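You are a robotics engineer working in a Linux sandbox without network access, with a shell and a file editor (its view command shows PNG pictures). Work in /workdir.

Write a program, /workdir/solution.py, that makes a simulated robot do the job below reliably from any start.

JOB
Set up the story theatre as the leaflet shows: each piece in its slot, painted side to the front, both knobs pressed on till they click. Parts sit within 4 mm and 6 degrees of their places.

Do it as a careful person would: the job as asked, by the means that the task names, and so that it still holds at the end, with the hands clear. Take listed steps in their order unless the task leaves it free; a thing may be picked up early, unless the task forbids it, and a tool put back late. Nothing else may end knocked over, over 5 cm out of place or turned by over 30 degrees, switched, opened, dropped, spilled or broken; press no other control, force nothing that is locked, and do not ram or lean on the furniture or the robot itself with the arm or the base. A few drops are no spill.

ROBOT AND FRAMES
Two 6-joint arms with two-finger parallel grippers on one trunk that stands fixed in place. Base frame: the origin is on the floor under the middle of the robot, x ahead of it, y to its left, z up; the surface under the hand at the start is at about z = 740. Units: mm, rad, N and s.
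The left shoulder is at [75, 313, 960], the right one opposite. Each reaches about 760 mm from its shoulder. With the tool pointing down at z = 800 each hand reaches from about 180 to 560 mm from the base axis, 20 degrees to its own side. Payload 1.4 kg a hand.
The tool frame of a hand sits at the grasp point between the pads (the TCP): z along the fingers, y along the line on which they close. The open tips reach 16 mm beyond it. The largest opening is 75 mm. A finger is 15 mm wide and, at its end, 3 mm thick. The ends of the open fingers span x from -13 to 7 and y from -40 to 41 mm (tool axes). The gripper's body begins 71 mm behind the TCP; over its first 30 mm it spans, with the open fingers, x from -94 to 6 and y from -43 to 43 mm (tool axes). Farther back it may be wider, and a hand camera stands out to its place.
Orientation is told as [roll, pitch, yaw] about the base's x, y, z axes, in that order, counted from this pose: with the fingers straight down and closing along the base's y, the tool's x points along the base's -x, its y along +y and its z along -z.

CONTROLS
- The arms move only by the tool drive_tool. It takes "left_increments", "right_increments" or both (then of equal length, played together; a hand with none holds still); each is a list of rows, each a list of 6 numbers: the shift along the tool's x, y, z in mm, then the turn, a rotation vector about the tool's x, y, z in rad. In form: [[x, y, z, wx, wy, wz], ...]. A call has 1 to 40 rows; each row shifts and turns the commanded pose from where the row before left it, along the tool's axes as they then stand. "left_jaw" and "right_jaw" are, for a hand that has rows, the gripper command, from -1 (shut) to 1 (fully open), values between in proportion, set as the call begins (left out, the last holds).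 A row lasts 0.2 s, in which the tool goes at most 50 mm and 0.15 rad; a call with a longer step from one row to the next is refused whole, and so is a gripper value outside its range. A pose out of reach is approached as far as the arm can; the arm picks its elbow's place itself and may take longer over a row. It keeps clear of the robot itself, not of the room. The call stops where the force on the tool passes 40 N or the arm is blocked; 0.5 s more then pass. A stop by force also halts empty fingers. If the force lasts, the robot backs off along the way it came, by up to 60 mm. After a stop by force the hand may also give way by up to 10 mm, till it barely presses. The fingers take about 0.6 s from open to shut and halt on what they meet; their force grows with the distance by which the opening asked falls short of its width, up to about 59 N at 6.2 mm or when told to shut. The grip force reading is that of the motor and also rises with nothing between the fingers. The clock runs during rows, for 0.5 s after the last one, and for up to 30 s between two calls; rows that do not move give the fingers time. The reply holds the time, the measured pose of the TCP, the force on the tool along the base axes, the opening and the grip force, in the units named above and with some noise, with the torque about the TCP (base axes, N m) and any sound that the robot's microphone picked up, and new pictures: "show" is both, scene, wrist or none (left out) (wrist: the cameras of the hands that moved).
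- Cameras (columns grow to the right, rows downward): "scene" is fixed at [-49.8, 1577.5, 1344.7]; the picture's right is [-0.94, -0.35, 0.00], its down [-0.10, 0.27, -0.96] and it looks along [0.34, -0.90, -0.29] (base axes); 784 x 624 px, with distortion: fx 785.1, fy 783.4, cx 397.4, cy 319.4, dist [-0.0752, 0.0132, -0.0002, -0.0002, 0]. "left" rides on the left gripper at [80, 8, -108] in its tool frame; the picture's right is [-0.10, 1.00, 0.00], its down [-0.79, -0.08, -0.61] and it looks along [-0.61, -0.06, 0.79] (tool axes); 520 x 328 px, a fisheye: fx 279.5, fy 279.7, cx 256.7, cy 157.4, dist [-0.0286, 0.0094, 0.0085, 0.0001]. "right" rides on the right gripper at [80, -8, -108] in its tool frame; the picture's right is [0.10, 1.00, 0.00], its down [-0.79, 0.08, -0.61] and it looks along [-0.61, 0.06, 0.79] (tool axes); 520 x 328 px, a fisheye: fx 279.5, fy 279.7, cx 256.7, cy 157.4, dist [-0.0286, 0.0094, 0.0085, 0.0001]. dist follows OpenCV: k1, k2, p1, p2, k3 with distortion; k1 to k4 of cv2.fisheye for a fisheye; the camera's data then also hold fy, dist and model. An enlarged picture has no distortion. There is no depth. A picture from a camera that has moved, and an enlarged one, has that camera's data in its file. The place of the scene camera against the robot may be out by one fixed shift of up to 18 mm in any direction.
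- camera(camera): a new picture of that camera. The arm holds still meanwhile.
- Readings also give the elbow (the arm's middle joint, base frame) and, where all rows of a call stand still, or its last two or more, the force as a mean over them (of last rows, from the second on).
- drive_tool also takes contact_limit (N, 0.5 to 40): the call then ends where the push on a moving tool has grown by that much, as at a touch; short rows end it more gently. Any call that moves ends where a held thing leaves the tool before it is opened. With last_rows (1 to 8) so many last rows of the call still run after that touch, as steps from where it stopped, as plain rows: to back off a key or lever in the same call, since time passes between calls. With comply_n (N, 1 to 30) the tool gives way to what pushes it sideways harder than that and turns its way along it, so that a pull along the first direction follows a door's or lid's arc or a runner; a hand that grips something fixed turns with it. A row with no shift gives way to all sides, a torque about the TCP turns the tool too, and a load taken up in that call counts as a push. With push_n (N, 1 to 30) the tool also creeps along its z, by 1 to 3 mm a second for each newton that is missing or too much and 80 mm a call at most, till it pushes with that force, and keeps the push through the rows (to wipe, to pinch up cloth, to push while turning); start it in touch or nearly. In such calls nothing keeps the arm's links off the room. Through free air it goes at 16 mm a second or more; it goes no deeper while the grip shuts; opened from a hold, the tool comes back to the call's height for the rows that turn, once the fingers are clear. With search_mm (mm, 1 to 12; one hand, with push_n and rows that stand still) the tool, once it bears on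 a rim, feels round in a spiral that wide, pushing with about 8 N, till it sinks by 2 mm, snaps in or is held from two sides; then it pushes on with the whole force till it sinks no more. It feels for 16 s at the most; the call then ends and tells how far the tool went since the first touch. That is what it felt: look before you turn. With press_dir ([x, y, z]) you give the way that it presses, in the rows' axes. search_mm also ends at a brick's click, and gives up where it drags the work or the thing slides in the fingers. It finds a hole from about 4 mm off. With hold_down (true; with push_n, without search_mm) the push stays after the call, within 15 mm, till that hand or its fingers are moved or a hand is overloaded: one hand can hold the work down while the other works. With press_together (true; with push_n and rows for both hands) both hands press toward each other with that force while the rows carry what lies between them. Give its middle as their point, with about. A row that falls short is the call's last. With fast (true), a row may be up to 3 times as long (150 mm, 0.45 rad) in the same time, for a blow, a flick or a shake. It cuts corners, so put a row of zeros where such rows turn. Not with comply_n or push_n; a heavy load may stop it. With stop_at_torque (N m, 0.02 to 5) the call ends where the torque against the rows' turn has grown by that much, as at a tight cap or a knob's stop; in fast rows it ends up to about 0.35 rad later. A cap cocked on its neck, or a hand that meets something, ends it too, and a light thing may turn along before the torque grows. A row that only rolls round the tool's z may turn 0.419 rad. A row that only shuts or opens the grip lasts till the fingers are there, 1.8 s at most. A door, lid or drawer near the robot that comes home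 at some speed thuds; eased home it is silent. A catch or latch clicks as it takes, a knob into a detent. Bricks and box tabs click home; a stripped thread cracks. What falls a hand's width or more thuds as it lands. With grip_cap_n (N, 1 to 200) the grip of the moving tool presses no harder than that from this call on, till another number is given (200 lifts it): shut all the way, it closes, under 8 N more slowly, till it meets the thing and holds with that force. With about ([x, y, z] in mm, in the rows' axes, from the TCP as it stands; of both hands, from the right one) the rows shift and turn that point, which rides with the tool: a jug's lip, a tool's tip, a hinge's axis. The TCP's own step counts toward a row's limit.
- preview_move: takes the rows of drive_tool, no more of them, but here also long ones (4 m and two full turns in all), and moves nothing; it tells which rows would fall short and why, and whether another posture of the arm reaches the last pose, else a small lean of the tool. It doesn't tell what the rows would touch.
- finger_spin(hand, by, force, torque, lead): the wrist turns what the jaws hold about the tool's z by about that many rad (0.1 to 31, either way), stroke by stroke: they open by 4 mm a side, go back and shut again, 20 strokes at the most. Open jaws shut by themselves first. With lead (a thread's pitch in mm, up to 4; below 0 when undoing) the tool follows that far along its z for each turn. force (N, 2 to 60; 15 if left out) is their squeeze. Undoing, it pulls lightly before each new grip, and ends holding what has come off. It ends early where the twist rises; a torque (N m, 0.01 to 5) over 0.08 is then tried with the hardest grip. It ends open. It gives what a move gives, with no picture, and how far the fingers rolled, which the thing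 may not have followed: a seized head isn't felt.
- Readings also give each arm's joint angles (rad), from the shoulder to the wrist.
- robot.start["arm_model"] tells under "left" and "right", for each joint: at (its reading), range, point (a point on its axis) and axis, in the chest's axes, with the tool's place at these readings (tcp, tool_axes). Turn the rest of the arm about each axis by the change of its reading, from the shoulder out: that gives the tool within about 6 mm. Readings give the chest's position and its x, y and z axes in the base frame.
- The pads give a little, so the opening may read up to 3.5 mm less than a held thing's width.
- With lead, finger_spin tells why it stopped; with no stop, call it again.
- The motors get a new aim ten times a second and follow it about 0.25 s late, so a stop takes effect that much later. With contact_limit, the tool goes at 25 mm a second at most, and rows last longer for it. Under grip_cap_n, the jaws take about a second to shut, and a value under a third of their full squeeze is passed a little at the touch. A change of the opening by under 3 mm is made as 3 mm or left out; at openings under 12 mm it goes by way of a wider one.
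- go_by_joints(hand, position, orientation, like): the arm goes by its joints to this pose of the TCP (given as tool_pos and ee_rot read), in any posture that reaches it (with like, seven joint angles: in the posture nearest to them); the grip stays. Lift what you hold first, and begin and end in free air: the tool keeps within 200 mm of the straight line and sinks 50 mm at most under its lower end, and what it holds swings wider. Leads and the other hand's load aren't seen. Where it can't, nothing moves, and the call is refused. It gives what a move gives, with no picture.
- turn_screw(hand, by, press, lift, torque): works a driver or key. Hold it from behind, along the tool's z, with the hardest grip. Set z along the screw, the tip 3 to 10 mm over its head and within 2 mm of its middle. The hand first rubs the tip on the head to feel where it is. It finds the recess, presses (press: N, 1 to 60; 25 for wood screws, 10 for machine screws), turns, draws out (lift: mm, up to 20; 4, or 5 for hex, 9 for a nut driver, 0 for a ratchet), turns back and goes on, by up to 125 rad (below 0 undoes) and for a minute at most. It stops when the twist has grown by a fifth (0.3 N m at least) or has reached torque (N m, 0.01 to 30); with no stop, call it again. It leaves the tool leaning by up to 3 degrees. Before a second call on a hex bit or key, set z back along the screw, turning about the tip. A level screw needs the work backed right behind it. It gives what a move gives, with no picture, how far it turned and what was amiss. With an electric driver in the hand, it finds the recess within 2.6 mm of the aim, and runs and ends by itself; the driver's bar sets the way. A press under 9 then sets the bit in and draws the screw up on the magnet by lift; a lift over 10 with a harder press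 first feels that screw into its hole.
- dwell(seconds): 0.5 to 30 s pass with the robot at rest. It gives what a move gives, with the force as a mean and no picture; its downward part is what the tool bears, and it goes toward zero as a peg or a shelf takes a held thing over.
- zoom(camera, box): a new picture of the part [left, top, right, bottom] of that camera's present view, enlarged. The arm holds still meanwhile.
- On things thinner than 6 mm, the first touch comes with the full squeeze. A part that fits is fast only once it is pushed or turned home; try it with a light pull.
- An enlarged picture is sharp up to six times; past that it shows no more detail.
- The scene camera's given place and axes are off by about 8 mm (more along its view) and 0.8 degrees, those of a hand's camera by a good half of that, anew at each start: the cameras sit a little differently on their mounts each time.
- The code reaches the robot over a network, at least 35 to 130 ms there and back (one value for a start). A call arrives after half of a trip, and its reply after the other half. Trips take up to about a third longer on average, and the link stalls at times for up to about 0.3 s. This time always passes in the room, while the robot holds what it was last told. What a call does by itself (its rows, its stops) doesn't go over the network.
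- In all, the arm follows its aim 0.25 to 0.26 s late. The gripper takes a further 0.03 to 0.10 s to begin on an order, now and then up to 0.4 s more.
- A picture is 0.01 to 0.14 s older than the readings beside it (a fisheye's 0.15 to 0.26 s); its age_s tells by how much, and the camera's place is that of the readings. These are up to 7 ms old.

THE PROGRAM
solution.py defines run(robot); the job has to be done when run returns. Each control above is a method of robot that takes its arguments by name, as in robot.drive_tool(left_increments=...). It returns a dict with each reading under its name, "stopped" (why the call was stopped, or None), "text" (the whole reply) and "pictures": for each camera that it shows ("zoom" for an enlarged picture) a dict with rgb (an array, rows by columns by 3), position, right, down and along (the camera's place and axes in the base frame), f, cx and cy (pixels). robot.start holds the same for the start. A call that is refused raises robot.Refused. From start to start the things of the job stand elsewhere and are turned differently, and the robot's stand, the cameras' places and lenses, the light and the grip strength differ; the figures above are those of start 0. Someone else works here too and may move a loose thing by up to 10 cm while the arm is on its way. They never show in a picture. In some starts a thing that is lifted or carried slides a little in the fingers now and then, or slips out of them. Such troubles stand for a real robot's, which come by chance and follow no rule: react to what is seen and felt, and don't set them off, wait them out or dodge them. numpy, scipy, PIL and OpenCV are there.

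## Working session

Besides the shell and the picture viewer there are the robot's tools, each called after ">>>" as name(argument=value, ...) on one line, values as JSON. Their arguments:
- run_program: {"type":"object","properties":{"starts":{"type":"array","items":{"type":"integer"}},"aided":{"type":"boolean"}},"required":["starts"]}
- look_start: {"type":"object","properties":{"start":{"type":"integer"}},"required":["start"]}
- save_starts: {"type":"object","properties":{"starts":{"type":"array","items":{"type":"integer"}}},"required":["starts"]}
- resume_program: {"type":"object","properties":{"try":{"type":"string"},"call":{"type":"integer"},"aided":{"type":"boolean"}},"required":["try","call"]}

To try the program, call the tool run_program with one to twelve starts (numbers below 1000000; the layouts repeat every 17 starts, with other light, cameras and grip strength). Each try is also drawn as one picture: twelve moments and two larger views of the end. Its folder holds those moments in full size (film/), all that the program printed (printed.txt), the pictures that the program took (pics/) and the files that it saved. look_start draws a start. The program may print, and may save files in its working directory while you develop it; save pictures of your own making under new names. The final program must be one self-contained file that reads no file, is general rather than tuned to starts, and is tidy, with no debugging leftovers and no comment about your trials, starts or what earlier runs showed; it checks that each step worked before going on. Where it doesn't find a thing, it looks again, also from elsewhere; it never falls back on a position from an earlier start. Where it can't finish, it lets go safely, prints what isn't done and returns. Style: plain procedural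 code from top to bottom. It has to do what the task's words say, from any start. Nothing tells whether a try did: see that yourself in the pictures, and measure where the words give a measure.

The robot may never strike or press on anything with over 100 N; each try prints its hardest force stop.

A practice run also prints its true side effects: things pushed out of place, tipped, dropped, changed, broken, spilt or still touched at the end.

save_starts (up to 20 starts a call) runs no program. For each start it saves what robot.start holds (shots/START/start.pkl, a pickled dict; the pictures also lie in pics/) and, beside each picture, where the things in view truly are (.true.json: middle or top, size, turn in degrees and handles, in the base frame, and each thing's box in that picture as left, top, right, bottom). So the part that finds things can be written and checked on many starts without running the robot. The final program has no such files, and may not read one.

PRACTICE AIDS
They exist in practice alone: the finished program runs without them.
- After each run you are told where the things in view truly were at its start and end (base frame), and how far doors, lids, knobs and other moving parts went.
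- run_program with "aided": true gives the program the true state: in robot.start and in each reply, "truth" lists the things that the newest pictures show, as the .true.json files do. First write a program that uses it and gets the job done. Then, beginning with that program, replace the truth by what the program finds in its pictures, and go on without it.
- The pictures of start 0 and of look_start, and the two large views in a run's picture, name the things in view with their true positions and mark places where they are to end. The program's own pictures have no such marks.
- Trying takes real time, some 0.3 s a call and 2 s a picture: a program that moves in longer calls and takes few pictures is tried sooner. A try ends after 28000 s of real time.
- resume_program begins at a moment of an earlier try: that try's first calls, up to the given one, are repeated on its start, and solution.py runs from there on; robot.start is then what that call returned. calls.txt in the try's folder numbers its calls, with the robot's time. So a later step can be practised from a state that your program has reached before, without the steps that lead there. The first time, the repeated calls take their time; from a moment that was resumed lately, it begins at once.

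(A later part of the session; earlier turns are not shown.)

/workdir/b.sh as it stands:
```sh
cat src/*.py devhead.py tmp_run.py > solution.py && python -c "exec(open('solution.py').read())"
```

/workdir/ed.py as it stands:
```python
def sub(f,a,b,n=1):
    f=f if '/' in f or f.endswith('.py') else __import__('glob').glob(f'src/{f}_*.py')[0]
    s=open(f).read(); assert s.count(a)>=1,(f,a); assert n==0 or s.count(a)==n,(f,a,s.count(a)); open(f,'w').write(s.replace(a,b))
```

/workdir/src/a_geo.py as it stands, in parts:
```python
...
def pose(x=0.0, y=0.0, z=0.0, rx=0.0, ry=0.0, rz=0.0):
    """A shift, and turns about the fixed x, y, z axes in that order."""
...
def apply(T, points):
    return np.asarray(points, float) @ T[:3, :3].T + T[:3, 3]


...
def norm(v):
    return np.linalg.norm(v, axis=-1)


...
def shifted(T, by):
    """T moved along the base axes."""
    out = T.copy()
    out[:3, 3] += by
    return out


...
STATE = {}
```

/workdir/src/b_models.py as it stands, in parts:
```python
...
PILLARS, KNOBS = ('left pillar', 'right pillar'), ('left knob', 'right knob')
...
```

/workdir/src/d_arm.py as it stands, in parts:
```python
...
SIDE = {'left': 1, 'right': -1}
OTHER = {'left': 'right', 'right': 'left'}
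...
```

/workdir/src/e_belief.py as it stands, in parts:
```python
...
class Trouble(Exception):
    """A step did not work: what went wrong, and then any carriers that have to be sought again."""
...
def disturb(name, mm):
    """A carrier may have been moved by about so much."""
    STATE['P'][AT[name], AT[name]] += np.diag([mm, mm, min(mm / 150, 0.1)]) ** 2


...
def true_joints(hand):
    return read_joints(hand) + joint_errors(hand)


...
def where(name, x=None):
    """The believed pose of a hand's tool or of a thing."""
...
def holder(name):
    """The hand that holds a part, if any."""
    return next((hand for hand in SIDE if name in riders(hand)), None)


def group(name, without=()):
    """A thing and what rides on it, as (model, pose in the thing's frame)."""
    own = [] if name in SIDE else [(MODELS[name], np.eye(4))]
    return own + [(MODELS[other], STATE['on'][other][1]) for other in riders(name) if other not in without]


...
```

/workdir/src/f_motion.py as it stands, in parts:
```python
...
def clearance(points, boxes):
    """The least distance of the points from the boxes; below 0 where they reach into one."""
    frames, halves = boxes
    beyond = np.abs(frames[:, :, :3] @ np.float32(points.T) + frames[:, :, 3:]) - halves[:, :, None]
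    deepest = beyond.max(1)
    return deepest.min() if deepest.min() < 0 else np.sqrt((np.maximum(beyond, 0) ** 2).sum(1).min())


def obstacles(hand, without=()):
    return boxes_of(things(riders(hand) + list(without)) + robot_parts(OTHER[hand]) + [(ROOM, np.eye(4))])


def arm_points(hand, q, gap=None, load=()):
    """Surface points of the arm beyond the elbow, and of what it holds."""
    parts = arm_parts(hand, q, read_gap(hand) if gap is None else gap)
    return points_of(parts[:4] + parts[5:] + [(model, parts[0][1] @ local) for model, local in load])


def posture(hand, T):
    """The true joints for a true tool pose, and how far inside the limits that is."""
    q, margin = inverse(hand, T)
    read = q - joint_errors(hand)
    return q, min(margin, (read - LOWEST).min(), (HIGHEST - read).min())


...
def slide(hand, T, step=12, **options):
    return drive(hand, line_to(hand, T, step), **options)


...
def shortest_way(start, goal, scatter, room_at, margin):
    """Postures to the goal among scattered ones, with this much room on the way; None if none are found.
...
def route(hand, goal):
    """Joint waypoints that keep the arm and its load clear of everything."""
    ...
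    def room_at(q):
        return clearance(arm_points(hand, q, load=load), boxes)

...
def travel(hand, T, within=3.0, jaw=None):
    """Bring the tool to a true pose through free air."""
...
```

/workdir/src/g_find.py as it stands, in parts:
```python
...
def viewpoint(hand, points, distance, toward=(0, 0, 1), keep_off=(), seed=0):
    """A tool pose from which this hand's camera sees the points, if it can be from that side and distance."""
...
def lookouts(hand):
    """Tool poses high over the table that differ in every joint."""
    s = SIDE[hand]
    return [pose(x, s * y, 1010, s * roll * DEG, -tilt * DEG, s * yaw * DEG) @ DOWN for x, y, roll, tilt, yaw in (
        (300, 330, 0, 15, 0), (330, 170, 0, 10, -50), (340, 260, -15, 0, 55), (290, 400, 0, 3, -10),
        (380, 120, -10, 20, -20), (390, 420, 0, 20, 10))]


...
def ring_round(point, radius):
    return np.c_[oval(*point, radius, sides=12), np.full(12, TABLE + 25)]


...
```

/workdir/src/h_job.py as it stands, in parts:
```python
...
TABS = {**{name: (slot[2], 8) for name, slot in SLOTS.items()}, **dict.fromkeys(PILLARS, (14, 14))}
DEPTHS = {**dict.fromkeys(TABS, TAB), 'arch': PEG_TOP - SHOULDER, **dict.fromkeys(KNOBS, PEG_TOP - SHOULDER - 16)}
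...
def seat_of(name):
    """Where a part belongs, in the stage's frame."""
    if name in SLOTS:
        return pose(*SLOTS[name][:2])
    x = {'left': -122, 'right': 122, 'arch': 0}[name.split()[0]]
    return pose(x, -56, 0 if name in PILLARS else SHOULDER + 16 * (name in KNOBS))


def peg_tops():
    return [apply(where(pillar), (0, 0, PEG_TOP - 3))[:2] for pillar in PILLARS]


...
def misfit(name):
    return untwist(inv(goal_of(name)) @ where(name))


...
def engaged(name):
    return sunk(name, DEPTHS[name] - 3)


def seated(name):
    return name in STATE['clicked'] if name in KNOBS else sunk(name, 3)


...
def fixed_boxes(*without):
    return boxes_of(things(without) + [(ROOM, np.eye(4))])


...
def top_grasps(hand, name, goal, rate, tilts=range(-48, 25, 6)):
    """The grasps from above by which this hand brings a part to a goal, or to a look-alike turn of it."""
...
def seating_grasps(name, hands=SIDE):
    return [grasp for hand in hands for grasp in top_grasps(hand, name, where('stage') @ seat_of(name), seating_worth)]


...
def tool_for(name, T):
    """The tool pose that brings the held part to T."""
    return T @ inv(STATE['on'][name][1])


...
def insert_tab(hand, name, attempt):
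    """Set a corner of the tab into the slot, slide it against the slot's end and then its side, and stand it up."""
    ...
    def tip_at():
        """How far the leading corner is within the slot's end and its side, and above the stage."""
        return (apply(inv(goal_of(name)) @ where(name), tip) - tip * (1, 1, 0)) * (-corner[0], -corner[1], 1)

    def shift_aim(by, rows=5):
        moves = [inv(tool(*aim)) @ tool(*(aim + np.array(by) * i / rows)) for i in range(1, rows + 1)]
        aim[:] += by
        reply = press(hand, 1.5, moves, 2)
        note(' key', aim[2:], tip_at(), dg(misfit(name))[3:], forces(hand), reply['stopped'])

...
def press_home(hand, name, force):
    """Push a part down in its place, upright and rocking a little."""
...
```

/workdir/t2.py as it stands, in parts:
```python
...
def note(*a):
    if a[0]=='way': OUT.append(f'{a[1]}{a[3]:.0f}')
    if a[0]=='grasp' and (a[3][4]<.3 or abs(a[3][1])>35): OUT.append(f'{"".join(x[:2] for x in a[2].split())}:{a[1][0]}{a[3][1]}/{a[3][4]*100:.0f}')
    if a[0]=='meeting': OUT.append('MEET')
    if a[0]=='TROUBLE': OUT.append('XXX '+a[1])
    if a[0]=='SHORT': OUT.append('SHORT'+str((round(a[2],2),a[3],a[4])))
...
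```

```bash
cd /workdir && grep "\] thing" runs/019*/log.txt runs/02[02]*/log.txt | python3 -c "
import sys,re
for l in sys.stdin:
    m=re.search(r'thing (.*) ([\d.]+) \[(.*)\]',l)
    if not m: continue
    v=[float(x) for x in m[3].split()]
    if float(m[2])>.6 and (abs(v[2])>4.5 or abs(v[4])>6): print(l[5:150],end='')
" | head -40
```

```text
019_start1/log.txt:[201] thing right knob 0.63 [ 2.55 -0.05  1.58 -0.03 -9.33  0.03]
019_start1/log.txt:[224] thing right knob 0.64 [ 0.61 -0.02 -0.33 -0.14 -7.22  0.01]
019_start8/log.txt:[186] thing right knob 0.61 [ 1.3  -0.24  2.43 -0.01  6.6  -0.03]
019_start8/log.txt:[200] thing right knob 0.63 [ 1.05  0.42  3.15 -0.18 10.29  0.12]
019_start8/log.txt:[231] thing right knob 0.71 [-2.54 -0.26 -0.32  0.06 11.17  0.  ]
020_start40/log.txt:[593] thing arch 0.84 [-3.55  0.02  0.84  0.22  6.1   0.01]
020_start40/log.txt:[596] thing arch 0.83 [-3.52  0.05  1.5   0.17  6.7   0.26]
020_start40/log.txt:[599] thing arch 0.8 [-3.76  0.22  0.85  0.21  7.04 -0.  ]
020_start40/log.txt:[602] thing arch 0.84 [-3.92 -0.09  1.4  -0.18  6.86 -0.06]
020_start40/log.txt:[605] thing arch 0.82 [-4.67 -0.41  0.72 -0.09  7.43 -0.16]
020_start40/log.txt:[608] thing arch 0.88 [-4.38 -0.21  0.48 -0.26  7.73  0.11]
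022_start61/log.txt:[339] thing backdrop 0.94 [-17.89  -0.23 -14.21  -0.24  13.92  -0.2 ]
022_start61/log.txt:[383] thing backdrop 0.94 [-1.02  0.72  5.46  0.11  1.35 -0.39]
022_start61/log.txt:[549] thing right curtain 0.88 [ 6.55 -0.49  2.84 -0.61  9.88  0.26]
```

```bash
cd /workdir
cat > e1.py <<'E'
from ed import sub
sub('b',"[(0, 0), (9, 0), (10.2, 4), (10.3, 11), (8.5, 17), (5, 22), (0, 22)]","[(0, 0), (8.6, 0), (10.3, 2.5), (10.3, 12.3), (8.4, 17.8), (3, 22), (0, 22)]")
sub('h',"""rz=math.atan2(*(right - left)[::-1]))
""","""rz=math.atan2(*(right - left)[::-1]))
    if name in KNOBS:
        goal[:2, 3] = peg_tops()[KNOBS.index(name)]
""")
sub('h','''    """How well the hand reaches the part at T with grasp G, shut and open to these gaps; below 0 if it doesn't."""
    q, margin = posture(hand, T @ G)
    if margin < 0.06:
        return -1
''','''    """How well the hand reaches the part at T with grasp G, shut and open to these gaps; below 0 if it doesn't.

    A hand that already holds the part makes do with less reach and room to spare."""
    (q, margin), (least_margin, least_room) = posture(hand, T @ G), (0.03, 0) if holder(name) == hand else (0.06, 2.5)
    if margin < least_margin:
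        return -1
''')
sub('h',"if margin > 0.06 and room > 2.5 else -1","if margin > least_margin and room > least_room else -1")
sub('h',"""        if margin > 0.05:
            room""","""        if margin > 0.05 * spare:
            room""")
sub('h',"int(room > 6)","int(room > 6 * spare)")
sub('h',"""    boxes, options = fixed_boxes(name, 'stage'), []
    homeward""","""    boxes, options, spare = fixed_boxes(name, 'stage'), [], 0.5 if holder(name) == hand else 1
    homeward""")
sub('h',"def top_grasps(hand, name, goal, rate, tilts=range(-48, 25, 6)):","def top_grasps(hand, name, goal, rate, tilts):")
sub('h',"""    return [grasp for hand in hands for grasp in top_grasps(hand, name, where('stage') @ seat_of(name), seating_worth)]
""","""    \"\"\"The grasps that bring a part into its place. A knob that is held aslant would turn in the fingers when pressed.\"\"\"
    goal, tilts = where('stage') @ seat_of(name), range(-24 if name in KNOBS else -48, 25, 6)
    return [grasp for hand in hands for grasp in top_grasps(hand, name, goal, seating_worth, tilts)]
""")
sub('h','''"""Grip a part and lift it, unless it only has to be pressed home."""''','''"""Grip a part and lift it so high that it comes clear even if it slides, unless it only has to be pressed home."""''')
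sub('h',"""        slide(hand, shifted(where(hand), (0, 0, 30)), 3)
        note('lifted'""","""        slide(hand, shifted(where(hand), (0, 0, 55)), 3.5)
        note('lifted'""")
sub('h',"(shifted(T @ G, (0, 0, 50)), near)","(shifted(T @ G, (0, 0, 55)), near)")
sub('h',"""    toward = where('stage')[:3, :3] @ (0.5 * SIDE[hand], -1, 0.7)
    for seed in range(3):
        T = viewpoint(OTHER[hand], np.r_[apply(poses[0], marks), apply(poses[1], marks)], 240 + 60 * seed, toward, arms, seed)
        if route(OTHER[hand], posture(OTHER[hand], T)[0]):
            return travel(OTHER[hand], T, 30)
""","""    marks = np.r_[apply(poses[0], marks), apply(poses[1], marks)]
    for seed, (aside, front, distance) in enumerate(((0.5, 1, 240), (0.5, 1, 300), (1, 0.3, 260), (1, 0, 360))):
        T = viewpoint(OTHER[hand], marks, distance, where('stage')[:3, :3] @ (aside * SIDE[hand], -front, 0.7), arms, seed)
        if T is not None and route(OTHER[hand], posture(OTHER[hand], T)[0]):
            return travel(OTHER[hand], T, 30)
""")
sub('g',"""if it can be from that side and distance.\"\"\"""","""if it can be from that side and distance; or None.\"\"\"""")
sub('g',"""    if not best:
        raise Trouble(f'no place for the {hand} camera')
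    return max(best, key=lambda option: option[0])[1]
""","""    return max(best, key=lambda option: option[0], default=(0, None))[1]
""")
sub('g',"""        try:
            if index < 3:
                toward = ((-0.1, 0.3, 1), (-0.2, -0.4, 1), (-0.6, 0, 1))[index]
                T = viewpoint(hand, ring_round(near, 90), 310, toward, seed=index + 3 * STATE['troubles'])
            else:
                T = lookouts(hand)[index - 3]
            make_room""","""        if index < 3:
            toward = ((-0.1, 0.3, 1), (-0.2, -0.4, 1), (-0.6, 0, 1))[index]
            T = viewpoint(hand, ring_round(near, 90), 310, toward, seed=index)
        else:
            T = lookouts(hand)[index - 3]
        if T is None:
            continue
        try:
            make_room""")
sub('g',"np.random.default_rng(seed), points.mean(0)","np.random.default_rng(seed + 4 * STATE['troubles']), points.mean(0)")
sub('h','''and then its side, and stand it up."""''','''and then its side, and stand it up.

    Tells whether it got that far."""''')
sub('h',"options[attempt // 2 % len(options)]","options[(attempt // 2 + STATE['troubles']) % len(options)]")
sub('h',"""    if tip_at()[:2].min() < -1.5:
        return
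""","""    if tip_at()[:2].min() < -1.5:
        return False
""")
sub('h',"""    shift_aim((0, 0, -aim[2], -aim[3]))
    disturb('stage', 2)
""","""    shift_aim((0, 0, -aim[2], -aim[3]))
    disturb('stage', 2)
    return True
""")
sub('h',"""        dip, lean = size * np.arctan(np.array([2.6 if name in PILLARS else 7 if name == 'backdrop' else 3.2, 2.6]) / TABS[name])
""","""        dip, lean = size * np.arctan(np.array(rises) / TABS[name])
""")
sub('h',"""    for corner, size in itertools.product(itertools""","""    rises = (2.6, 2.3) if name in PILLARS else (7 if name == 'backdrop' else 3.2, 2.6)
    for corner, size in itertools.product(itertools""")
sub('h',"""            insert_tab(hand, name, attempt)
        if engaged""","""            if insert_tab(hand, name, attempt) and not engaged(name):
                press_home(hand, name, 5)
        if engaged""")
sub('h',"if seated(name) or norm(misfit(name)[:2]) > 12:","if seated(name) or norm(misfit(name)[:2]) > 12 or misfit(name)[2] < -3.5:")
sub('h',"""    lead = (1 if caught[0] else -1) if caught.any() else (-1, 1)[attempt // 2 % 2]
""","""    lead = (1 if caught[0] else -1) if caught.any() else (-1, 1)[attempt // 2 % 2]
    aside = apply(pose(rz=2.4 * attempt + STATE['troubles']), (0.9 * math.sqrt(max(attempt - 2, 0)), 0, 0))
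""")
sub('h',"return tool_for(name, shifted(goal, (0, 0, DEPTHS[name] + height)))","return tool_for(name, shifted(goal, aside + (0, 0, DEPTHS[name] + height)))")
sub('h','''    """Bring a hole just over its peg, by sight, and lower it lightly. The arch goes on one end after the other."""''','''    """Bring a hole just over its peg, by sight, and lower it lightly; later attempts aim a little aside.

    The arch goes on one end after the other."""''')
sub('j',"""        if name not in STATE['clicked']:
            check_seat""","""        if 'pop' in STATE['heard']:
            STATE['clicked'].discard(name)
        if name not in STATE['clicked']:
            check_seat""")
sub('f','''    """Joint waypoints that keep the arm and its load clear of everything."""''','''    """Joint waypoints that keep the arm and its load clear of everything, if it can be even when the load slides down."""''')
sub('f',"""    def room_at(q):
        return clearance(arm_points(hand, q, load=load), boxes)

    return shortest_way(start, goal, scatter, room_at, 18) or shortest_way(start, goal, scatter, room_at, 5)
""","""    def way_with(load, margin):
        return shortest_way(start, goal, scatter, lambda q: clearance(arm_points(hand, q, load=load), boxes), margin)

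    slid = [(model, shifted(local, -20 * where(hand)[2, :3])) for model, local in group(hand)]
    return way_with(group(hand) + slid, 18) or way_with(group(hand), 5)
""")
sub('f',"start, boxes, load, random = true_joints(hand), obstacles(hand), group(hand), np.random.default_rng(0)","start, boxes, random = true_joints(hand), obstacles(hand), np.random.default_rng(0)")
E
python3 e1.py && printf '\n\ndef run(robot):\n    dev_run(robot, main)\n' > tmp_run.py && sh b.sh && cat t2.py par.sh && time sh par.sh t2.py 2>&1 | tail -60 | cut -c1-260
```

```text
exec(open('fake.py').read())
OUT=[]
def note(*a):
    if a[0]=='way': OUT.append(f'{a[1]}{a[3]:.0f}')
    if a[0]=='grasp' and (a[3][4]<.3 or abs(a[3][1])>35): OUT.append(f'{"".join(x[:2] for x in a[2].split())}:{a[1][0]}{a[3][1]}/{a[3][4]*100:.0f}')
    if a[0]=='meeting': OUT.append('MEET')
    if a[0]=='TROUBLE': OUT.append('XXX '+a[1])
    if a[0]=='SHORT': OUT.append('SHORT'+str((round(a[2],2),a[3],a[4])))
def survey(): pass
for i in eval(sys.argv[1]):
    rb=setup(i);t=time.time();OUT.clear()
    _sb=start_belief;start_belief=lambda r:None;main(rb);start_belief=_sb
    print(i,' '.join(OUT),'|',rb.calls,rb.pics,round(rb.t),round(time.time()-t),flush=True)
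export OMP_NUM_THREADS=1 OPENBLAS_NUM_THREADS=1
python3 $1 "range(0,17,2)" > /tmp/o0 2>&1 & python3 $1 "range(1,17,2)" > /tmp/o1 2>&1; wait; cat /tmp/o0 /tmp/o1 | sort -n -s
The theatre is set up.
0 stage25 board25 ba:l-24/24 board18 | 313 129 651 37
The theatre is set up.
The theatre is set up.
The theatre is set up.
The theatre is set up.
The theatre is set up.
The theatre is set up.
The theatre is set up.
The theatre is set up.
The theatre is set up.
The theatre is set up.
The theatre is set up.
The theatre is set up.
The theatre is set up.
The theatre is set up.
The theatre is set up.
The theatre is set up.
1 stage22 sh:r-36/44 ba:l-42/44 | 288 117 628 40
2 ar:r-36/45 stage22 board22 board11 | 315 129 662 29
3 stage22 ha:r-42/42 board22 board22 | 307 125 643 37
4 stage17 board22 ba:l-30/25 board4 | 314 129 647 28
5 stage38 ba:l0/12 board29 board29 | 302 125 638 31
6 stage21 board22 board22 | 299 125 612 27
7 stage14 ba:l-12/25 board22 board22 lekn:r-24/23 | 306 125 641 41
8 board25 stage23 board25 board3 | 327 133 680 37
9 stage22 board22 board22 lekn:r-24/19 | 318 129 669 50
10 stage21 board22 ba:l-12/28 board22 lepi:r-42/39 | 304 125 642 35
11 board25 board25 stage19 board22 ba:l-18/13 board-12 lepi:r-48/19 MEET ar:r-36/42 | 344 140 750 35
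12 stage19 board22 ba:l18/16 board3 ripi:r-36/39 | 302 125 634 34
13 stage21 board22 board22 | 306 125 653 35
14 stage14 board23 board23 | 303 125 636 28
15 stage19 board26 ba:l-24/20 board26 | 307 125 667 39
16 stage14 board22 ba:l-12/27 board22 lepi:r-36/39 | 318 129 669 35
real	5m9.275s
user	9m55.972s
sys	0m0.263s
```

```bash
cd /workdir && python3 - <<'E'
from ed import sub
sub('j',"""    grasps = seating_grasps(name)
    grasp = choose""","""    grasps = seating_grasps(name)
    if name in KNOBS:
        grasps = [grasp for grasp in grasps if grasp['last'] > 0.3] or grasps
    grasp = choose""")
E
sh b.sh && OMP_NUM_THREADS=1 python3 t2.py "[7,9]" | cut -c1-200; rm -rf src_027; cp -r src src_027; df -h /workdir | tail -1
```

```text
The theatre is set up.
7 stage14 ba:l-12/25 board22 board22 | 317 129 670 54
The theatre is set up.
9 stage22 board22 board22 | 329 133 697 42
/dev/vda        252G  6.0G   76G   8% /
```

>>> run_program(starts=[63,64,65,66,67,68,69,70,71,72,73,74])

```text
start 63: the program ran to its end; ended at 1342 s after 662 calls; force stops 0; side effects: none; picture: runs/027_start63/film.png
truly, at the start (base frame, mm): theatre stage middle [480.0, -55.0, 751.0], turned 98.0 degrees; toy sheep middle [393.0, 330.0, 767.0], turned -84.0 degrees; toy duck middle [401.0, 252.0, 766.0], turned -84.0 degrees; toy hare middle [410.0, 178.0, 773.0], turned -84.0 degrees; apple tree middle [461.0, 346.0, 797.0], turned -84.0 degrees; meadow gate middle [471.0, 261.0, 774.0], turned -84.0 degrees; toy barn middle [480.0, 177.0, 788.0], turned -84.0 degrees; meadow backdrop middle [630.0, 279.0, 812.0], turned -84.0 degrees; left stage curtain middle [545.0, 320.0, 810.0], turned -84.0 degrees; right stage curtain middle [556.0, 221.0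, 810.0], turned -84.0 degrees; stage arch middle [532.0, -301.0, 766.0], turned 5.0 degrees; stage pillar middle [608.0, -370.0, 829.0], turned -85.0 degrees; stage pillar middle [614.0, -449.0, 829.0], turned -85.0 degrees; round knob middle [468.0, -381.0, 757.0], turned -85.0 degrees; round knob middle [472.0, -437.0, 757.0], turned -108.0 degrees; theatre tray middle [538.0, -380.0, 750.0], turned -85.0 degrees
truly, at the end (base frame, mm): theatre stage middle [376.0, -48.0, 751.0], turned -93.0 degrees; toy sheep middle [363.0, 1.0, 773.0], turned -93.0 degrees; toy duck middle [360.0, -49.0, 772.0], turned -93.0 degrees; apple tree middle [401.0, 18.0, 803.0], turned -93.0 degrees; meadow gate middle [398.0, -48.0, 780.0], turned -93.0 degrees; toy barn middle [393.0, -116.0, 794.0], turned -93.0 degrees; meadow backdrop middle [436.0, -52.0, 818.0], turned -93.0 degrees; left stage curtain middle [325.0, 43.0, 816.0], turned -93.0 degrees; right stage curtain middle [314.0, -134.0, 816.0], turned -92.0 degrees; stage arch middle [320.0, -45.0, 907.0], turned 87.0 degrees; stage pillar middle [327.0, 77.0, 831.0], turned -4.0 degrees; stage pillar middle [313.0, -167.0, 831.0], turned -4.0 degrees; round knob middle [313.0, -167.0, 914.0], turned 30.0 degrees; round knob middle [327.0, 77.0, 914.0], turned 70.0 degrees; scenery board middle [507.0, 264.0, 748.0], turned -91.0 degrees; theatre tray middle [539.0, -380.0, 750.0], turned -85.0 degrees
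The theatre is set up.
calls 662 sim 1341.8 real 2047 cpu 125

start 64: the program ran to its end; ended at 1287 s after 650 calls; force stops 0; side effects: none; picture: runs/027_start64/film.png
truly, at the start (base frame, mm): theatre stage middle [373.0, -110.0, 751.0], turned 36.0 degrees; toy sheep middle [285.0, 327.0, 767.0], turned -95.0 degrees; toy duck middle [278.0, 249.0, 766.0], turned -95.0 degrees; toy hare middle [272.0, 174.0, 773.0], turned -95.0 degrees; apple tree middle [356.0, 329.0, 797.0], turned -95.0 degrees; meadow gate middle [348.0, 244.0, 774.0], turned -95.0 degrees; toy barn middle [341.0, 159.0, 788.0], turned -95.0 degrees; meadow backdrop middle [508.0, 230.0, 812.0], turned -95.0 degrees; left stage curtain middle [432.0, 287.0, 810.0], turned -95.0 degrees; right stage curtain middle [424.0, 187.0, 810.0], turned -95.0 degrees; stage arch middle [384.0, -376.0, 766.0], turned -6.0 degrees; stage pillar middle [446.0, -457.0, 829.0], turned -96.0 degrees; stage pillar middle [439.0, -537.0, 829.0], turned -96.0 degrees; round knob middle [302.0, -329.0, 757.0], turned 176.0 degrees; round knob middle [299.0, -523.0, 757.0], turned -96.0 degrees; theatre tray middle [376.0, -455.0, 750.0], turned -96.0 degrees
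truly, at the end (base frame, mm): theatre stage middle [331.0, -43.0, 751.0], turned -89.0 degrees; toy sheep middle [314.0, 5.0, 773.0], turned -89.0 degrees; toy duck middle [315.0, -45.0, 772.0], turned -89.0 degrees; toy hare middle [316.0, -92.0, 779.0], turned -89.0 degrees; apple tree middle [352.0, 25.0, 803.0], turned -89.0 degrees; meadow gate middle [353.0, -41.0, 780.0], turned -89.0 degrees; toy barn middle [354.0, -109.0, 794.0], turned -89.0 degrees; meadow backdrop middle [391.0, -43.0, 818.0], turned -89.0 degrees; left stage curtain middle [274.0, 44.0, 816.0], turned -89.0 degrees; right stage curtain middle [277.0, -133.0, 816.0], turned -88.0 degrees; stage arch middle [275.0, -44.0, 907.0], turned 91.0 degrees; stage pillar middle [273.0, 78.0, 831.0], turned 2.0 degrees; stage pillar middle [277.0, -166.0, 831.0], turned 1.0 degrees; round knob middle [273.0, 78.0, 914.0], turned 167.0 degrees; round knob middle [277.0, -166.0, 914.0], turned 29.0 degrees; theatre tray middle [376.0, -455.0, 750.0], turned -96.0 degrees
The theatre is set up.
calls 650 sim 1287.3 real 1982 cpu 113

start 65: the program ran to its end; ended at 1419 s after 710 calls; force stops 0; side effects: none; picture: runs/027_start65/film.png
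truly, at the start (base frame, mm): theatre stage middle [425.0, -5.0, 751.0], turned -26.0 degrees; toy sheep middle [359.0, 390.0, 767.0], turned -100.0 degrees; toy duck middle [346.0, 313.0, 766.0], turned -100.0 degrees; toy hare middle [334.0, 240.0, 773.0], turned -100.0 degrees; apple tree middle [430.0, 387.0, 797.0], turned -100.0 degrees; meadow gate middle [415.0, 303.0, 774.0], turned -100.0 degrees; toy barn middle [401.0, 219.0, 788.0], turned -100.0 degrees; meadow backdrop middle [573.0, 276.0, 812.0], turned -100.0 degrees; left stage curtain middle [503.0, 339.0, 810.0], turned -100.0 degrees; right stage curtain middle [486.0, 240.0, 810.0], turned -100.0 degrees; stage arch middle [483.0, -235.0, 766.0], turned -9.0 degrees; stage pillar middle [541.0, -320.0, 829.0], turned -99.0 degrees; stage pillar middle [529.0, -399.0, 829.0], turned -99.0 degrees; round knob middle [402.0, -299.0, 757.0], turned -99.0 degrees; round knob middle [375.0, -361.0, 757.0], turned 140.0 degrees; scenery board middle [460.0, 295.0, 748.0], turned -100.0 degrees
truly, at the end (base frame, mm): theatre stage middle [329.0, 32.0, 751.0], turned -85.0 degrees; toy sheep middle [308.0, 80.0, 773.0], turned -85.0 degrees; toy hare middle [317.0, -17.0, 779.0], turned -85.0 degrees; apple tree middle [345.0, 102.0, 803.0], turned -85.0 degrees; meadow gate middle [351.0, 36.0, 780.0], turned -85.0 degrees; toy barn middle [356.0, -32.0, 794.0], turned -85.0 degrees; meadow backdrop middle [388.0, 38.0, 818.0], turned -85.0 degrees; left stage curtain middle [265.0, 116.0, 816.0], turned -86.0 degrees; right stage curtain middle [281.0, -61.0, 816.0], turned -85.0 degrees; stage arch middle [273.0, 27.0, 907.0], turned 95.0 degrees; stage pillar middle [262.0, 149.0, 831.0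], turned 6.0 degrees; stage pillar middle [284.0, -94.0, 831.0], turned 5.0 degrees; round knob middle [262.0, 149.0, 914.0], turned 27.0 degrees; round knob middle [284.0, -94.0, 914.0], turned -138.0 degrees; scenery board middle [462.0, 302.0, 748.0], turned -101.0 degrees; theatre tray middle [470.0, -315.0, 750.0], turned -98.0 degrees
The theatre is set up.
calls 710 sim 1418.7 real 2192 cpu 130

start 66: the program ran to its end; ended at 1346 s after 661 calls; force stops 0; side effects: none; picture: runs/027_start66/film.png
truly, at the start (base frame, mm): theatre stage middle [540.0, 50.0, 751.0], turned 89.0 degrees; toy sheep middle [363.0, 479.0, 767.0], turned -93.0 degrees; toy duck middle [359.0, 401.0, 766.0], turned -93.0 degrees; toy hare middle [356.0, 326.0, 773.0], turned -93.0 degrees; apple tree middle [433.0, 484.0, 797.0], turned -93.0 degrees; meadow gate middle [429.0, 399.0, 774.0], turned -93.0 degrees; toy barn middle [426.0, 314.0, 788.0], turned -93.0 degrees; meadow backdrop middle [589.0, 391.0, 812.0], turned -93.0 degrees; left stage curtain middle [512.0, 445.0, 810.0], turned -93.0 degrees; right stage curtain middle [507.0, 345.0, 810.0], turned -93.0 degrees; stage arch middle [503.0, -218.0, 766.0], turned -3.0 degrees; stage pillar middle [569.0, -297.0, 829.0], turned -93.0 degrees; stage pillar middle [564.0, -377.0, 829.0], turned -93.0 degrees; round knob middle [429.0, -289.0, 757.0], turned -93.0 degrees; round knob middle [438.0, -380.0, 757.0], turned -104.0 degrees; scenery board middle [474.0, 397.0, 748.0], turned -93.0 degrees
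truly, at the end (base frame, mm): theatre stage middle [378.0, 10.0, 751.0], turned -85.0 degrees; toy sheep middle [358.0, 57.0, 773.0], turned -84.0 degrees; toy duck middle [363.0, 7.0, 772.0], turned -85.0 degrees; apple tree middle [394.0, 79.0, 803.0], turned -85.0 degrees; meadow gate middle [400.0, 13.0, 780.0], turned -84.0 degrees; toy barn middle [407.0, -54.0, 794.0], turned -85.0 degrees; meadow backdrop middle [438.0, 15.0, 818.0], turned -85.0 degrees; left stage curtain middle [314.0, 93.0, 816.0], turned -84.0 degrees; right stage curtain middle [331.0, -84.0, 816.0], turned -84.0 degrees; stage arch middle [323.0, 5.0, 907.0], turned 96.0 degrees; stage pillar middle [311.0, 126.0, 831.0], turned 6.0 degrees; stage pillar middle [335.0, -117.0, 831.0], turned 6.0 degrees; round knob middle [334.0, -117.0, 914.0], turned -6.0 degrees; round knob middle [311.0, 126.0, 914.0], turned 25.0 degrees; scenery board middle [468.0, 404.0, 748.0], turned -92.0 degrees; theatre tray middle [498.0, -298.0, 750.0], turned -93.0 degrees
The theatre is set up.
calls 661 sim 1346.2 real 1991 cpu 107

start 67: the program ran to its end; ended at 2453 s after 1399 calls; force stops 0; side effects: theatre arch is still touched; picture: runs/027_start67/film.png
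truly, at the start (base frame, mm): theatre stage middle [356.0, 142.0, 751.0], turned 90.0 degrees; toy sheep middle [321.0, 507.0, 767.0], turned -81.0 degrees; toy duck middle [333.0, 430.0, 766.0], turned -81.0 degrees; toy hare middle [345.0, 356.0, 773.0], turned -81.0 degrees; apple tree middle [389.0, 526.0, 797.0], turned -81.0 degrees; meadow gate middle [402.0, 442.0, 774.0], turned -81.0 degrees; toy barn middle [415.0, 358.0, 788.0], turned -81.0 degrees; meadow backdrop middle [560.0, 466.0, 812.0], turned -81.0 degrees; left stage curtain middle [474.0, 503.0, 810.0], turned -81.0 degrees; right stage curtain middle [489.0, 405.0, 810.0], turned -81.0 degrees; stage arch middle [484.0, -140.0, 766.0], turned 8.0 degrees; stage pillar middle [563.0, -205.0, 829.0], turned -82.0 degrees; stage pillar middle [573.0, -284.0, 829.0], turned -82.0 degrees; round knob middle [424.0, -224.0, 757.0], turned -82.0 degrees; round knob middle [435.0, -303.0, 757.0], turned -82.0 degrees; scenery board middle [447.0, 449.0, 748.0], turned -81.0 degrees
truly, at the end (base frame, mm): theatre stage middle [343.0, 92.0, 751.0], turned -91.0 degrees; toy sheep middle [328.0, 141.0, 773.0], turned -91.0 degrees; toy duck middle [327.0, 91.0, 772.0], turned -90.0 degrees; toy hare middle [326.0, 44.0, 779.0], turned -91.0 degrees; apple tree middle [366.0, 160.0, 803.0], turned -91.0 degrees; meadow gate middle [365.0, 94.0, 780.0], turned -90.0 degrees; toy barn middle [364.0, 26.0, 794.0], turned -91.0 degrees; meadow backdrop middle [403.0, 91.0, 818.0], turned -91.0 degrees; left stage curtain middle [289.0, 182.0, 816.0], turned -90.0 degrees; right stage curtain middle [286.0, 4.0, 816.0], turned -91.0 degrees; stage arch middle [281.0, 394.0, 996.0], turned 180.0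 degrees; stage pillar middle [289.0, 216.0, 831.0], turned -1.0 degrees; stage pillar middle [286.0, -29.0, 831.0], turned 0.0 degrees; round knob middle [424.0, -224.0, 757.0], turned -82.0 degrees; round knob middle [435.0, -303.0, 757.0], turned -82.0 degrees; scenery board middle [446.0, 445.0, 748.0], turned -82.0 degrees
Not in place: arch, left knob, right knob (the arch does not go into its place).
calls 1399 sim 2452.6 real 4491 cpu 369

start 68: the program ran to its end; ended at 1375 s after 685 calls; force stops 0; side effects: none; picture: runs/027_start68/film.png
truly, at the start (base frame, mm): theatre stage middle [587.0, 11.0, 751.0], turned -81.0 degrees; toy sheep middle [372.0, 432.0, 767.0], turned -98.0 degrees; toy duck middle [361.0, 355.0, 766.0], turned -98.0 degrees; toy hare middle [351.0, 281.0, 773.0], turned -98.0 degrees; apple tree middle [442.0, 431.0, 797.0], turned -98.0 degrees; meadow gate middle [431.0, 347.0, 774.0], turned -98.0 degrees; toy barn middle [420.0, 263.0, 788.0], turned -98.0 degrees; meadow backdrop middle [589.0, 326.0, 812.0], turned -98.0 degrees; left stage curtain middle [517.0, 386.0, 810.0], turned -98.0 degrees; right stage curtain middle [503.0, 287.0, 810.0], turned -98.0 degrees; stage arch middle [389.0, -20.0, 760.0], turned -118.0 degrees; stage pillar middle [594.0, -327.0, 829.0], turned -93.0 degrees; stage pillar middle [590.0, -407.0, 829.0], turned -93.0 degrees; round knob middle [467.0, -246.0, 757.0], turned 58.0 degrees; round knob middle [450.0, -399.0, 757.0], turned -93.0 degrees; scenery board middle [475.0, 341.0, 748.0], turned -98.0 degrees
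truly, at the end (base frame, mm): theatre stage middle [376.0, -1.0, 751.0], turned -90.0 degrees; toy sheep middle [360.0, 47.0, 773.0], turned -90.0 degrees; apple tree middle [398.0, 66.0, 803.0], turned -90.0 degrees; meadow gate middle [398.0, 0.0, 780.0], turned -90.0 degrees; toy barn middle [397.0, -68.0, 794.0], turned -90.0 degrees; meadow backdrop middle [436.0, -2.0, 818.0], turned -90.0 degrees; left stage curtain middle [320.0, 87.0, 816.0], turned -90.0 degrees; right stage curtain middle [319.0, -90.0, 816.0], turned -90.0 degrees; stage arch middle [320.0, -1.0, 907.0], turned -90.0 degrees; stage pillar middle [320.0, 121.0, 831.0], turned 0.0 degrees; stage pillar middle [320.0, -123.0, 831.0], turned 0.0 degrees; round knob middle [320.0, -123.0, 914.0], turned 64.0 degrees; round knob middle [320.0, 121.0, 914.0], turned 52.0 degrees; scenery board middle [476.0, 336.0, 748.0], turned -98.0 degrees; theatre tray middle [524.0, -328.0, 750.0], turned -93.0 degrees
The theatre is set up.
calls 685 sim 1374.9 real 2062 cpu 130

start 69: the program ran to its end; ended at 1305 s after 639 calls; force stops 0; side effects: none; picture: runs/027_start69/film.png
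truly, at the start (base frame, mm): theatre stage middle [358.0, -138.0, 751.0], turned 0.0 degrees; toy sheep middle [230.0, 281.0, 767.0], turned -84.0 degrees; toy duck middle [237.0, 203.0, 766.0], turned -84.0 degrees; toy hare middle [245.0, 129.0, 773.0], turned -84.0 degrees; apple tree middle [298.0, 296.0, 797.0], turned -84.0 degrees; meadow gate middle [307.0, 212.0, 774.0], turned -84.0 degrees; toy barn middle [315.0, 127.0, 788.0], turned -84.0 degrees; meadow backdrop middle [466.0, 228.0, 812.0], turned -84.0 degrees; left stage curtain middle [381.0, 270.0, 810.0], turned -84.0 degrees; right stage curtain middle [392.0, 170.0, 810.0], turned -84.0 degrees; stage arch middle [361.0, -342.0, 766.0], turned -10.0 degrees; stage pillar middle [418.0, -427.0, 829.0], turned -100.0 degrees; stage pillar middle [404.0, -506.0, 829.0], turned -100.0 degrees; round knob middle [280.0, -404.0, 757.0], turned -100.0 degrees; round knob middle [256.0, -443.0, 757.0], turned -52.0 degrees; scenery board middle [352.0, 216.0, 748.0], turned -84.0 degrees
truly, at the end (base frame, mm): theatre stage middle [325.0, -70.0, 751.0], turned -85.0 degrees; toy sheep middle [305.0, -23.0, 773.0], turned -86.0 degrees; toy duck middle [309.0, -74.0, 772.0], turned -85.0 degrees; toy hare middle [313.0, -120.0, 779.0], turned -85.0 degrees; apple tree middle [341.0, -1.0, 803.0], turned -85.0 degrees; meadow gate middle [346.0, -67.0, 780.0], turned -85.0 degrees; toy barn middle [352.0, -134.0, 794.0], turned -86.0 degrees; meadow backdrop middle [385.0, -66.0, 818.0], turned -85.0 degrees; left stage curtain middle [261.0, 13.0, 816.0], turned -85.0 degrees; right stage curtain middle [276.0, -164.0, 816.0], turned -85.0 degrees; stage arch middle [269.0, -74.0, 907.0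], turned 95.0 degrees; stage pillar middle [259.0, 47.0, 831.0], turned 5.0 degrees; stage pillar middle [279.0, -197.0, 831.0], turned 5.0 degrees; round knob middle [279.0, -197.0, 914.0], turned -11.0 degrees; round knob middle [259.0, 47.0, 914.0], turned 71.0 degrees; theatre tray middle [348.0, -420.0, 750.0], turned -100.0 degrees
The theatre is set up.
calls 639 sim 1305.4 real 2020 cpu 106

start 70: the program ran to its end; ended at 1883 s after 909 calls; force stops 0; side effects: none; picture: runs/027_start70/film.png
truly, at the start (base frame, mm): theatre stage middle [533.0, 52.0, 751.0], turned -84.0 degrees; toy sheep middle [337.0, 441.0, 767.0], turned -73.0 degrees; toy duck middle [360.0, 366.0, 766.0], turned -73.0 degrees; toy hare middle [382.0, 294.0, 773.0], turned -73.0 degrees; apple tree middle [402.0, 469.0, 797.0], turned -73.0 degrees; meadow gate middle [427.0, 387.0, 774.0], turned -73.0 degrees; toy barn middle [452.0, 306.0, 788.0], turned -73.0 degrees; meadow backdrop middle [580.0, 434.0, 812.0], turned -73.0 degrees; left stage curtain middle [489.0, 459.0, 810.0], turned -73.0 degrees; right stage curtain middle [518.0, 363.0, 810.0], turned -73.0 degrees; stage arch middle [284.0, -197.0, 760.0], turned 88.0 degrees; stage pillar middle [563.0, -261.0, 829.0], turned -91.0 degrees; stage pillar middle [562.0, -341.0, 829.0], turned -91.0 degrees; round knob middle [423.0, -260.0, 757.0], turned -91.0 degrees; round knob middle [416.0, -317.0, 757.0], turned 25.0 degrees; scenery board middle [470.0, 401.0, 748.0], turned -73.0 degrees
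truly, at the end (base frame, mm): theatre stage middle [331.0, 47.0, 751.0], turned -86.0 degrees; toy sheep middle [311.0, 94.0, 773.0], turned -86.0 degrees; toy duck middle [315.0, 44.0, 772.0], turned -86.0 degrees; toy hare middle [318.0, -2.0, 779.0], turned -86.0 degrees; apple tree middle [347.0, 116.0, 803.0], turned -86.0 degrees; meadow gate middle [352.0, 51.0, 780.0], turned -85.0 degrees; toy barn middle [357.0, -17.0, 794.0], turned -86.0 degrees; meadow backdrop middle [390.0, 52.0, 818.0], turned -86.0 degrees; left stage curtain middle [268.0, 132.0, 816.0], turned -86.0 degrees; right stage curtain middle [281.0, -45.0, 816.0], turned -85.0 degrees; stage arch middle [275.0, 43.0, 907.0], turned 94.0 degrees; stage pillar middle [266.0, 165.0, 831.0], turned 4.0 degrees; stage pillar middle [284.0, -78.0, 831.0], turned 4.0 degrees; round knob middle [284.0, -78.0, 914.0], turned -177.0 degrees; round knob middle [400.0, -304.0, 757.0], turned -66.0 degrees; scenery board middle [458.0, 400.0, 748.0], turned -78.0 degrees
Not in place: left knob (the left knob cannot be handed over).
calls 909 sim 1883.4 real 2613 cpu 229

start 71: the program ran to its end; ended at 2190 s after 940 calls; force stops 0; side effects: none; picture: runs/027_start71/film.png
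truly, at the start (base frame, mm): theatre stage middle [318.0, 9.0, 751.0], turned -173.0 degrees; toy sheep middle [262.0, 484.0, 767.0], turned -100.0 degrees; toy duck middle [248.0, 407.0, 766.0], turned -100.0 degrees; toy hare middle [234.0, 333.0, 773.0], turned -100.0 degrees; apple tree middle [332.0, 479.0, 797.0], turned -100.0 degrees; meadow gate middle [317.0, 395.0, 774.0], turned -100.0 degrees; toy barn middle [302.0, 312.0, 788.0], turned -100.0 degrees; meadow backdrop middle [474.0, 366.0, 812.0], turned -100.0 degrees; left stage curtain middle [405.0, 430.0, 810.0], turned -100.0 degrees; right stage curtain middle [387.0, 332.0, 810.0], turned -100.0 degrees; stage arch middle [347.0, -188.0, 766.0], turned 0.0 degrees; stage pillar middle [417.0, -264.0, 829.0], turned -90.0 degrees; stage pillar middle [416.0, -344.0, 829.0], turned -90.0 degrees; round knob middle [277.0, -262.0, 757.0], turned -90.0 degrees; round knob middle [276.0, -342.0, 757.0], turned -90.0 degrees; scenery board middle [361.0, 387.0, 748.0], turned -100.0 degrees
truly, at the end (base frame, mm): theatre stage middle [334.0, 64.0, 751.0], turned -87.0 degrees; toy sheep middle [315.0, 111.0, 773.0], turned -87.0 degrees; toy duck middle [318.0, 61.0, 772.0], turned -86.0 degrees; toy hare middle [321.0, 15.0, 779.0], turned -87.0 degrees; apple tree middle [352.0, 133.0, 803.0], turned -87.0 degrees; meadow gate middle [356.0, 67.0, 780.0], turned -86.0 degrees; toy barn middle [360.0, -1.0, 794.0], turned -87.0 degrees; meadow backdrop middle [394.0, 67.0, 818.0], turned -87.0 degrees; left stage curtain middle [273.0, 149.0, 816.0], turned -87.0 degrees; right stage curtain middle [283.0, -28.0, 816.0], turned -87.0 degrees; stage arch middle [278.0, 60.0, 907.0],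 turned 94.0 degrees; stage pillar middle [271.0, 182.0, 831.0], turned -87.0 degrees; stage pillar middle [286.0, -61.0, 831.0], turned -87.0 degrees; round knob middle [286.0, -61.0, 914.0], turned -104.0 degrees; round knob middle [271.0, 182.0, 914.0], turned 128.0 degrees; scenery board middle [363.0, 396.0, 748.0], turned -99.0 degrees
The theatre is set up.
calls 940 sim 2189.9 real 3034 cpu 475

start 72: the program ran to its end; ended at 1455 s after 740 calls; force stops 0; side effects: none; picture: runs/027_start72/film.png
truly, at the start (base frame, mm): theatre stage middle [466.0, -43.0, 751.0], turned -161.0 degrees; toy sheep middle [389.0, 309.0, 767.0], turned -74.0 degrees; toy duck middle [410.0, 233.0, 766.0], turned -74.0 degrees; toy hare middle [430.0, 162.0, 773.0], turned -74.0 degrees; apple tree middle [454.0, 335.0, 797.0], turned -74.0 degrees; meadow gate middle [477.0, 254.0, 774.0], turned -74.0 degrees; toy barn middle [499.0, 172.0, 788.0], turned -74.0 degrees; meadow backdrop middle [631.0, 296.0, 812.0], turned -74.0 degrees; left stage curtain middle [540.0, 323.0, 810.0], turned -74.0 degrees; right stage curtain middle [567.0, 227.0, 810.0], turned -74.0 degrees; stage arch middle [447.0, -199.0, 760.0], turned 180.0 degrees; stage pillar middle [577.0, -358.0, 829.0], turned -89.0 degrees; stage pillar middle [579.0, -438.0, 829.0], turned -89.0 degrees; round knob middle [438.0, -361.0, 757.0], turned -89.0 degrees; round knob middle [439.0, -441.0, 757.0], turned -89.0 degrees; theatre tray middle [508.0, -365.0, 750.0], turned -89.0 degrees
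truly, at the end (base frame, mm): theatre stage middle [374.0, -65.0, 751.0], turned -92.0 degrees; toy sheep middle [360.0, -15.0, 773.0], turned -92.0 degrees; toy duck middle [357.0, -66.0, 772.0], turned -92.0 degrees; toy hare middle [356.0, -112.0, 779.0], turned -92.0 degrees; apple tree middle [398.0, 2.0, 803.0], turned -92.0 degrees; meadow gate middle [396.0, -64.0, 780.0], turned -93.0 degrees; toy barn middle [393.0, -131.0, 794.0], turned -92.0 degrees; meadow backdrop middle [433.0, -67.0, 818.0], turned -92.0 degrees; left stage curtain middle [322.0, 26.0, 816.0], turned -92.0 degrees; right stage curtain middle [314.0, -151.0, 816.0], turned -93.0 degrees; stage arch middle [318.0, -63.0, 907.0], turned -92.0 degrees; stage pillar middle [323.0, 59.0, 831.0], turned -2.0 degrees; stage pillar middle [313.0, -184.0, 831.0], turned -3.0 degrees; round knob middle [313.0, -184.0, 914.0], turned -15.0 degrees; round knob middle [323.0, 59.0, 914.0], turned 22.0 degrees; theatre tray middle [508.0, -365.0, 750.0], turned -89.0 degrees
The theatre is set up.
calls 740 sim 1455.4 real 2244 cpu 124

start 73: the program ran to its end; ended at 1376 s after 701 calls; force stops 0; side effects: none; picture: runs/027_start73/film.png
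truly, at the start (base frame, mm): theatre stage middle [466.0, 6.0, 751.0], turned 136.0 degrees; toy sheep middle [313.0, 404.0, 767.0], turned -88.0 degrees; toy duck middle [316.0, 325.0, 766.0], turned -88.0 degrees; toy hare middle [319.0, 251.0, 773.0], turned -88.0 degrees; apple tree middle [383.0, 415.0, 797.0], turned -88.0 degrees; meadow gate middle [386.0, 330.0, 774.0], turned -88.0 degrees; toy barn middle [390.0, 245.0, 788.0], turned -88.0 degrees; meadow backdrop middle [546.0, 336.0, 812.0], turned -88.0 degrees; left stage curtain middle [464.0, 383.0, 810.0], turned -88.0 degrees; right stage curtain middle [468.0, 283.0, 810.0], turned -88.0 degrees; stage arch middle [460.0, -268.0, 766.0], turned 6.0 degrees; stage pillar middle [537.0, -335.0, 829.0], turned -84.0 degrees; stage pillar middle [545.0, -415.0, 829.0], turned -84.0 degrees; round knob middle [382.0, -318.0, 757.0], turned 130.0 degrees; round knob middle [389.0, -375.0, 757.0], turned -37.0 degrees; scenery board middle [431.0, 332.0, 748.0], turned -88.0 degrees
truly, at the end (base frame, mm): theatre stage middle [327.0, 4.0, 751.0], turned -91.0 degrees; toy sheep middle [312.0, 53.0, 773.0], turned -91.0 degrees; toy duck middle [311.0, 3.0, 772.0], turned -90.0 degrees; toy hare middle [310.0, -43.0, 779.0], turned -90.0 degrees; apple tree middle [350.0, 72.0, 803.0], turned -91.0 degrees; meadow gate middle [349.0, 6.0, 780.0], turned -91.0 degrees; toy barn middle [348.0, -62.0, 794.0], turned -90.0 degrees; meadow backdrop middle [387.0, 4.0, 818.0], turned -91.0 degrees; left stage curtain middle [272.0, 94.0, 816.0], turned -91.0 degrees; right stage curtain middle [270.0, -84.0, 816.0], turned -89.0 degrees; stage arch middle [271.0, 5.0, 907.0], turned 89.0 degrees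; stage pillar middle [273.0, 127.0, 831.0], turned -1.0 degrees; stage pillar middle [269.0, -117.0, 831.0], turned -1.0 degrees; round knob middle [269.0, -117.0, 914.0], turned -147.0 degrees; round knob middle [273.0, 127.0, 914.0], turned 124.0 degrees; scenery board middle [433.0, 327.0, 748.0], turned -88.0 degrees
The theatre is set up.
calls 701 sim 1375.8 real 2117 cpu 112

start 74: the program ran to its end; ended at 1328 s after 687 calls; force stops 0; side effects: none; picture: runs/027_start74/film.png
truly, at the start (base frame, mm): theatre stage middle [375.0, -52.0, 751.0], turned 32.0 degrees; toy sheep middle [351.0, 350.0, 767.0], turned -93.0 degrees; toy duck middle [347.0, 272.0, 766.0], turned -93.0 degrees; toy hare middle [343.0, 198.0, 773.0], turned -93.0 degrees; apple tree middle [421.0, 355.0, 797.0], turned -93.0 degrees; meadow gate middle [417.0, 270.0, 774.0], turned -93.0 degrees; toy barn middle [412.0, 185.0, 788.0], turned -93.0 degrees; meadow backdrop middle [577.0, 261.0, 812.0], turned -93.0 degrees; left stage curtain middle [499.0, 315.0, 810.0], turned -93.0 degrees; right stage curtain middle [494.0, 216.0, 810.0], turned -93.0 degrees; stage arch middle [376.0, -324.0, 766.0], turned 18.0 degrees; stage pillar middle [465.0, -374.0, 829.0], turned -72.0 degrees; stage pillar middle [490.0, -450.0, 829.0], turned -72.0 degrees; round knob middle [332.0, -417.0, 757.0], turned -72.0 degrees; round knob middle [357.0, -493.0, 757.0], turned -72.0 degrees; scenery board middle [462.0, 267.0, 748.0], turned -93.0 degrees
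truly, at the end (base frame, mm): theatre stage middle [338.0, -20.0, 751.0], turned -89.0 degrees; toy sheep middle [322.0, 29.0, 773.0], turned -90.0 degrees; toy duck middle [322.0, -22.0, 772.0], turned -89.0 degrees; toy hare middle [323.0, -68.0, 779.0], turned -89.0 degrees; apple tree middle [360.0, 48.0, 803.0], turned -89.0 degrees; meadow gate middle [360.0, -18.0, 780.0], turned -89.0 degrees; toy barn middle [361.0, -86.0, 794.0], turned -90.0 degrees; meadow backdrop middle [398.0, -20.0, 818.0], turned -90.0 degrees; left stage curtain middle [281.0, 68.0, 816.0], turned -90.0 degrees; right stage curtain middle [283.0, -110.0, 816.0], turned -89.0 degrees; stage arch middle [283.0, -21.0, 907.0], turned 91.0 degrees; stage pillar middle [281.0, 102.0, 831.0], turned 1.0 degrees; stage pillar middle [284.0, -142.0, 831.0], turned 0.0 degrees; round knob middle [284.0, -142.0, 914.0], turned 34.0 degrees; round knob middle [281.0, 102.0, 914.0], turned 62.0 degrees; theatre tray middle [400.0, -400.0, 750.0], turned -72.0 degrees
The theatre is set up.
calls 687 sim 1328.0 real 2036 cpu 114
```

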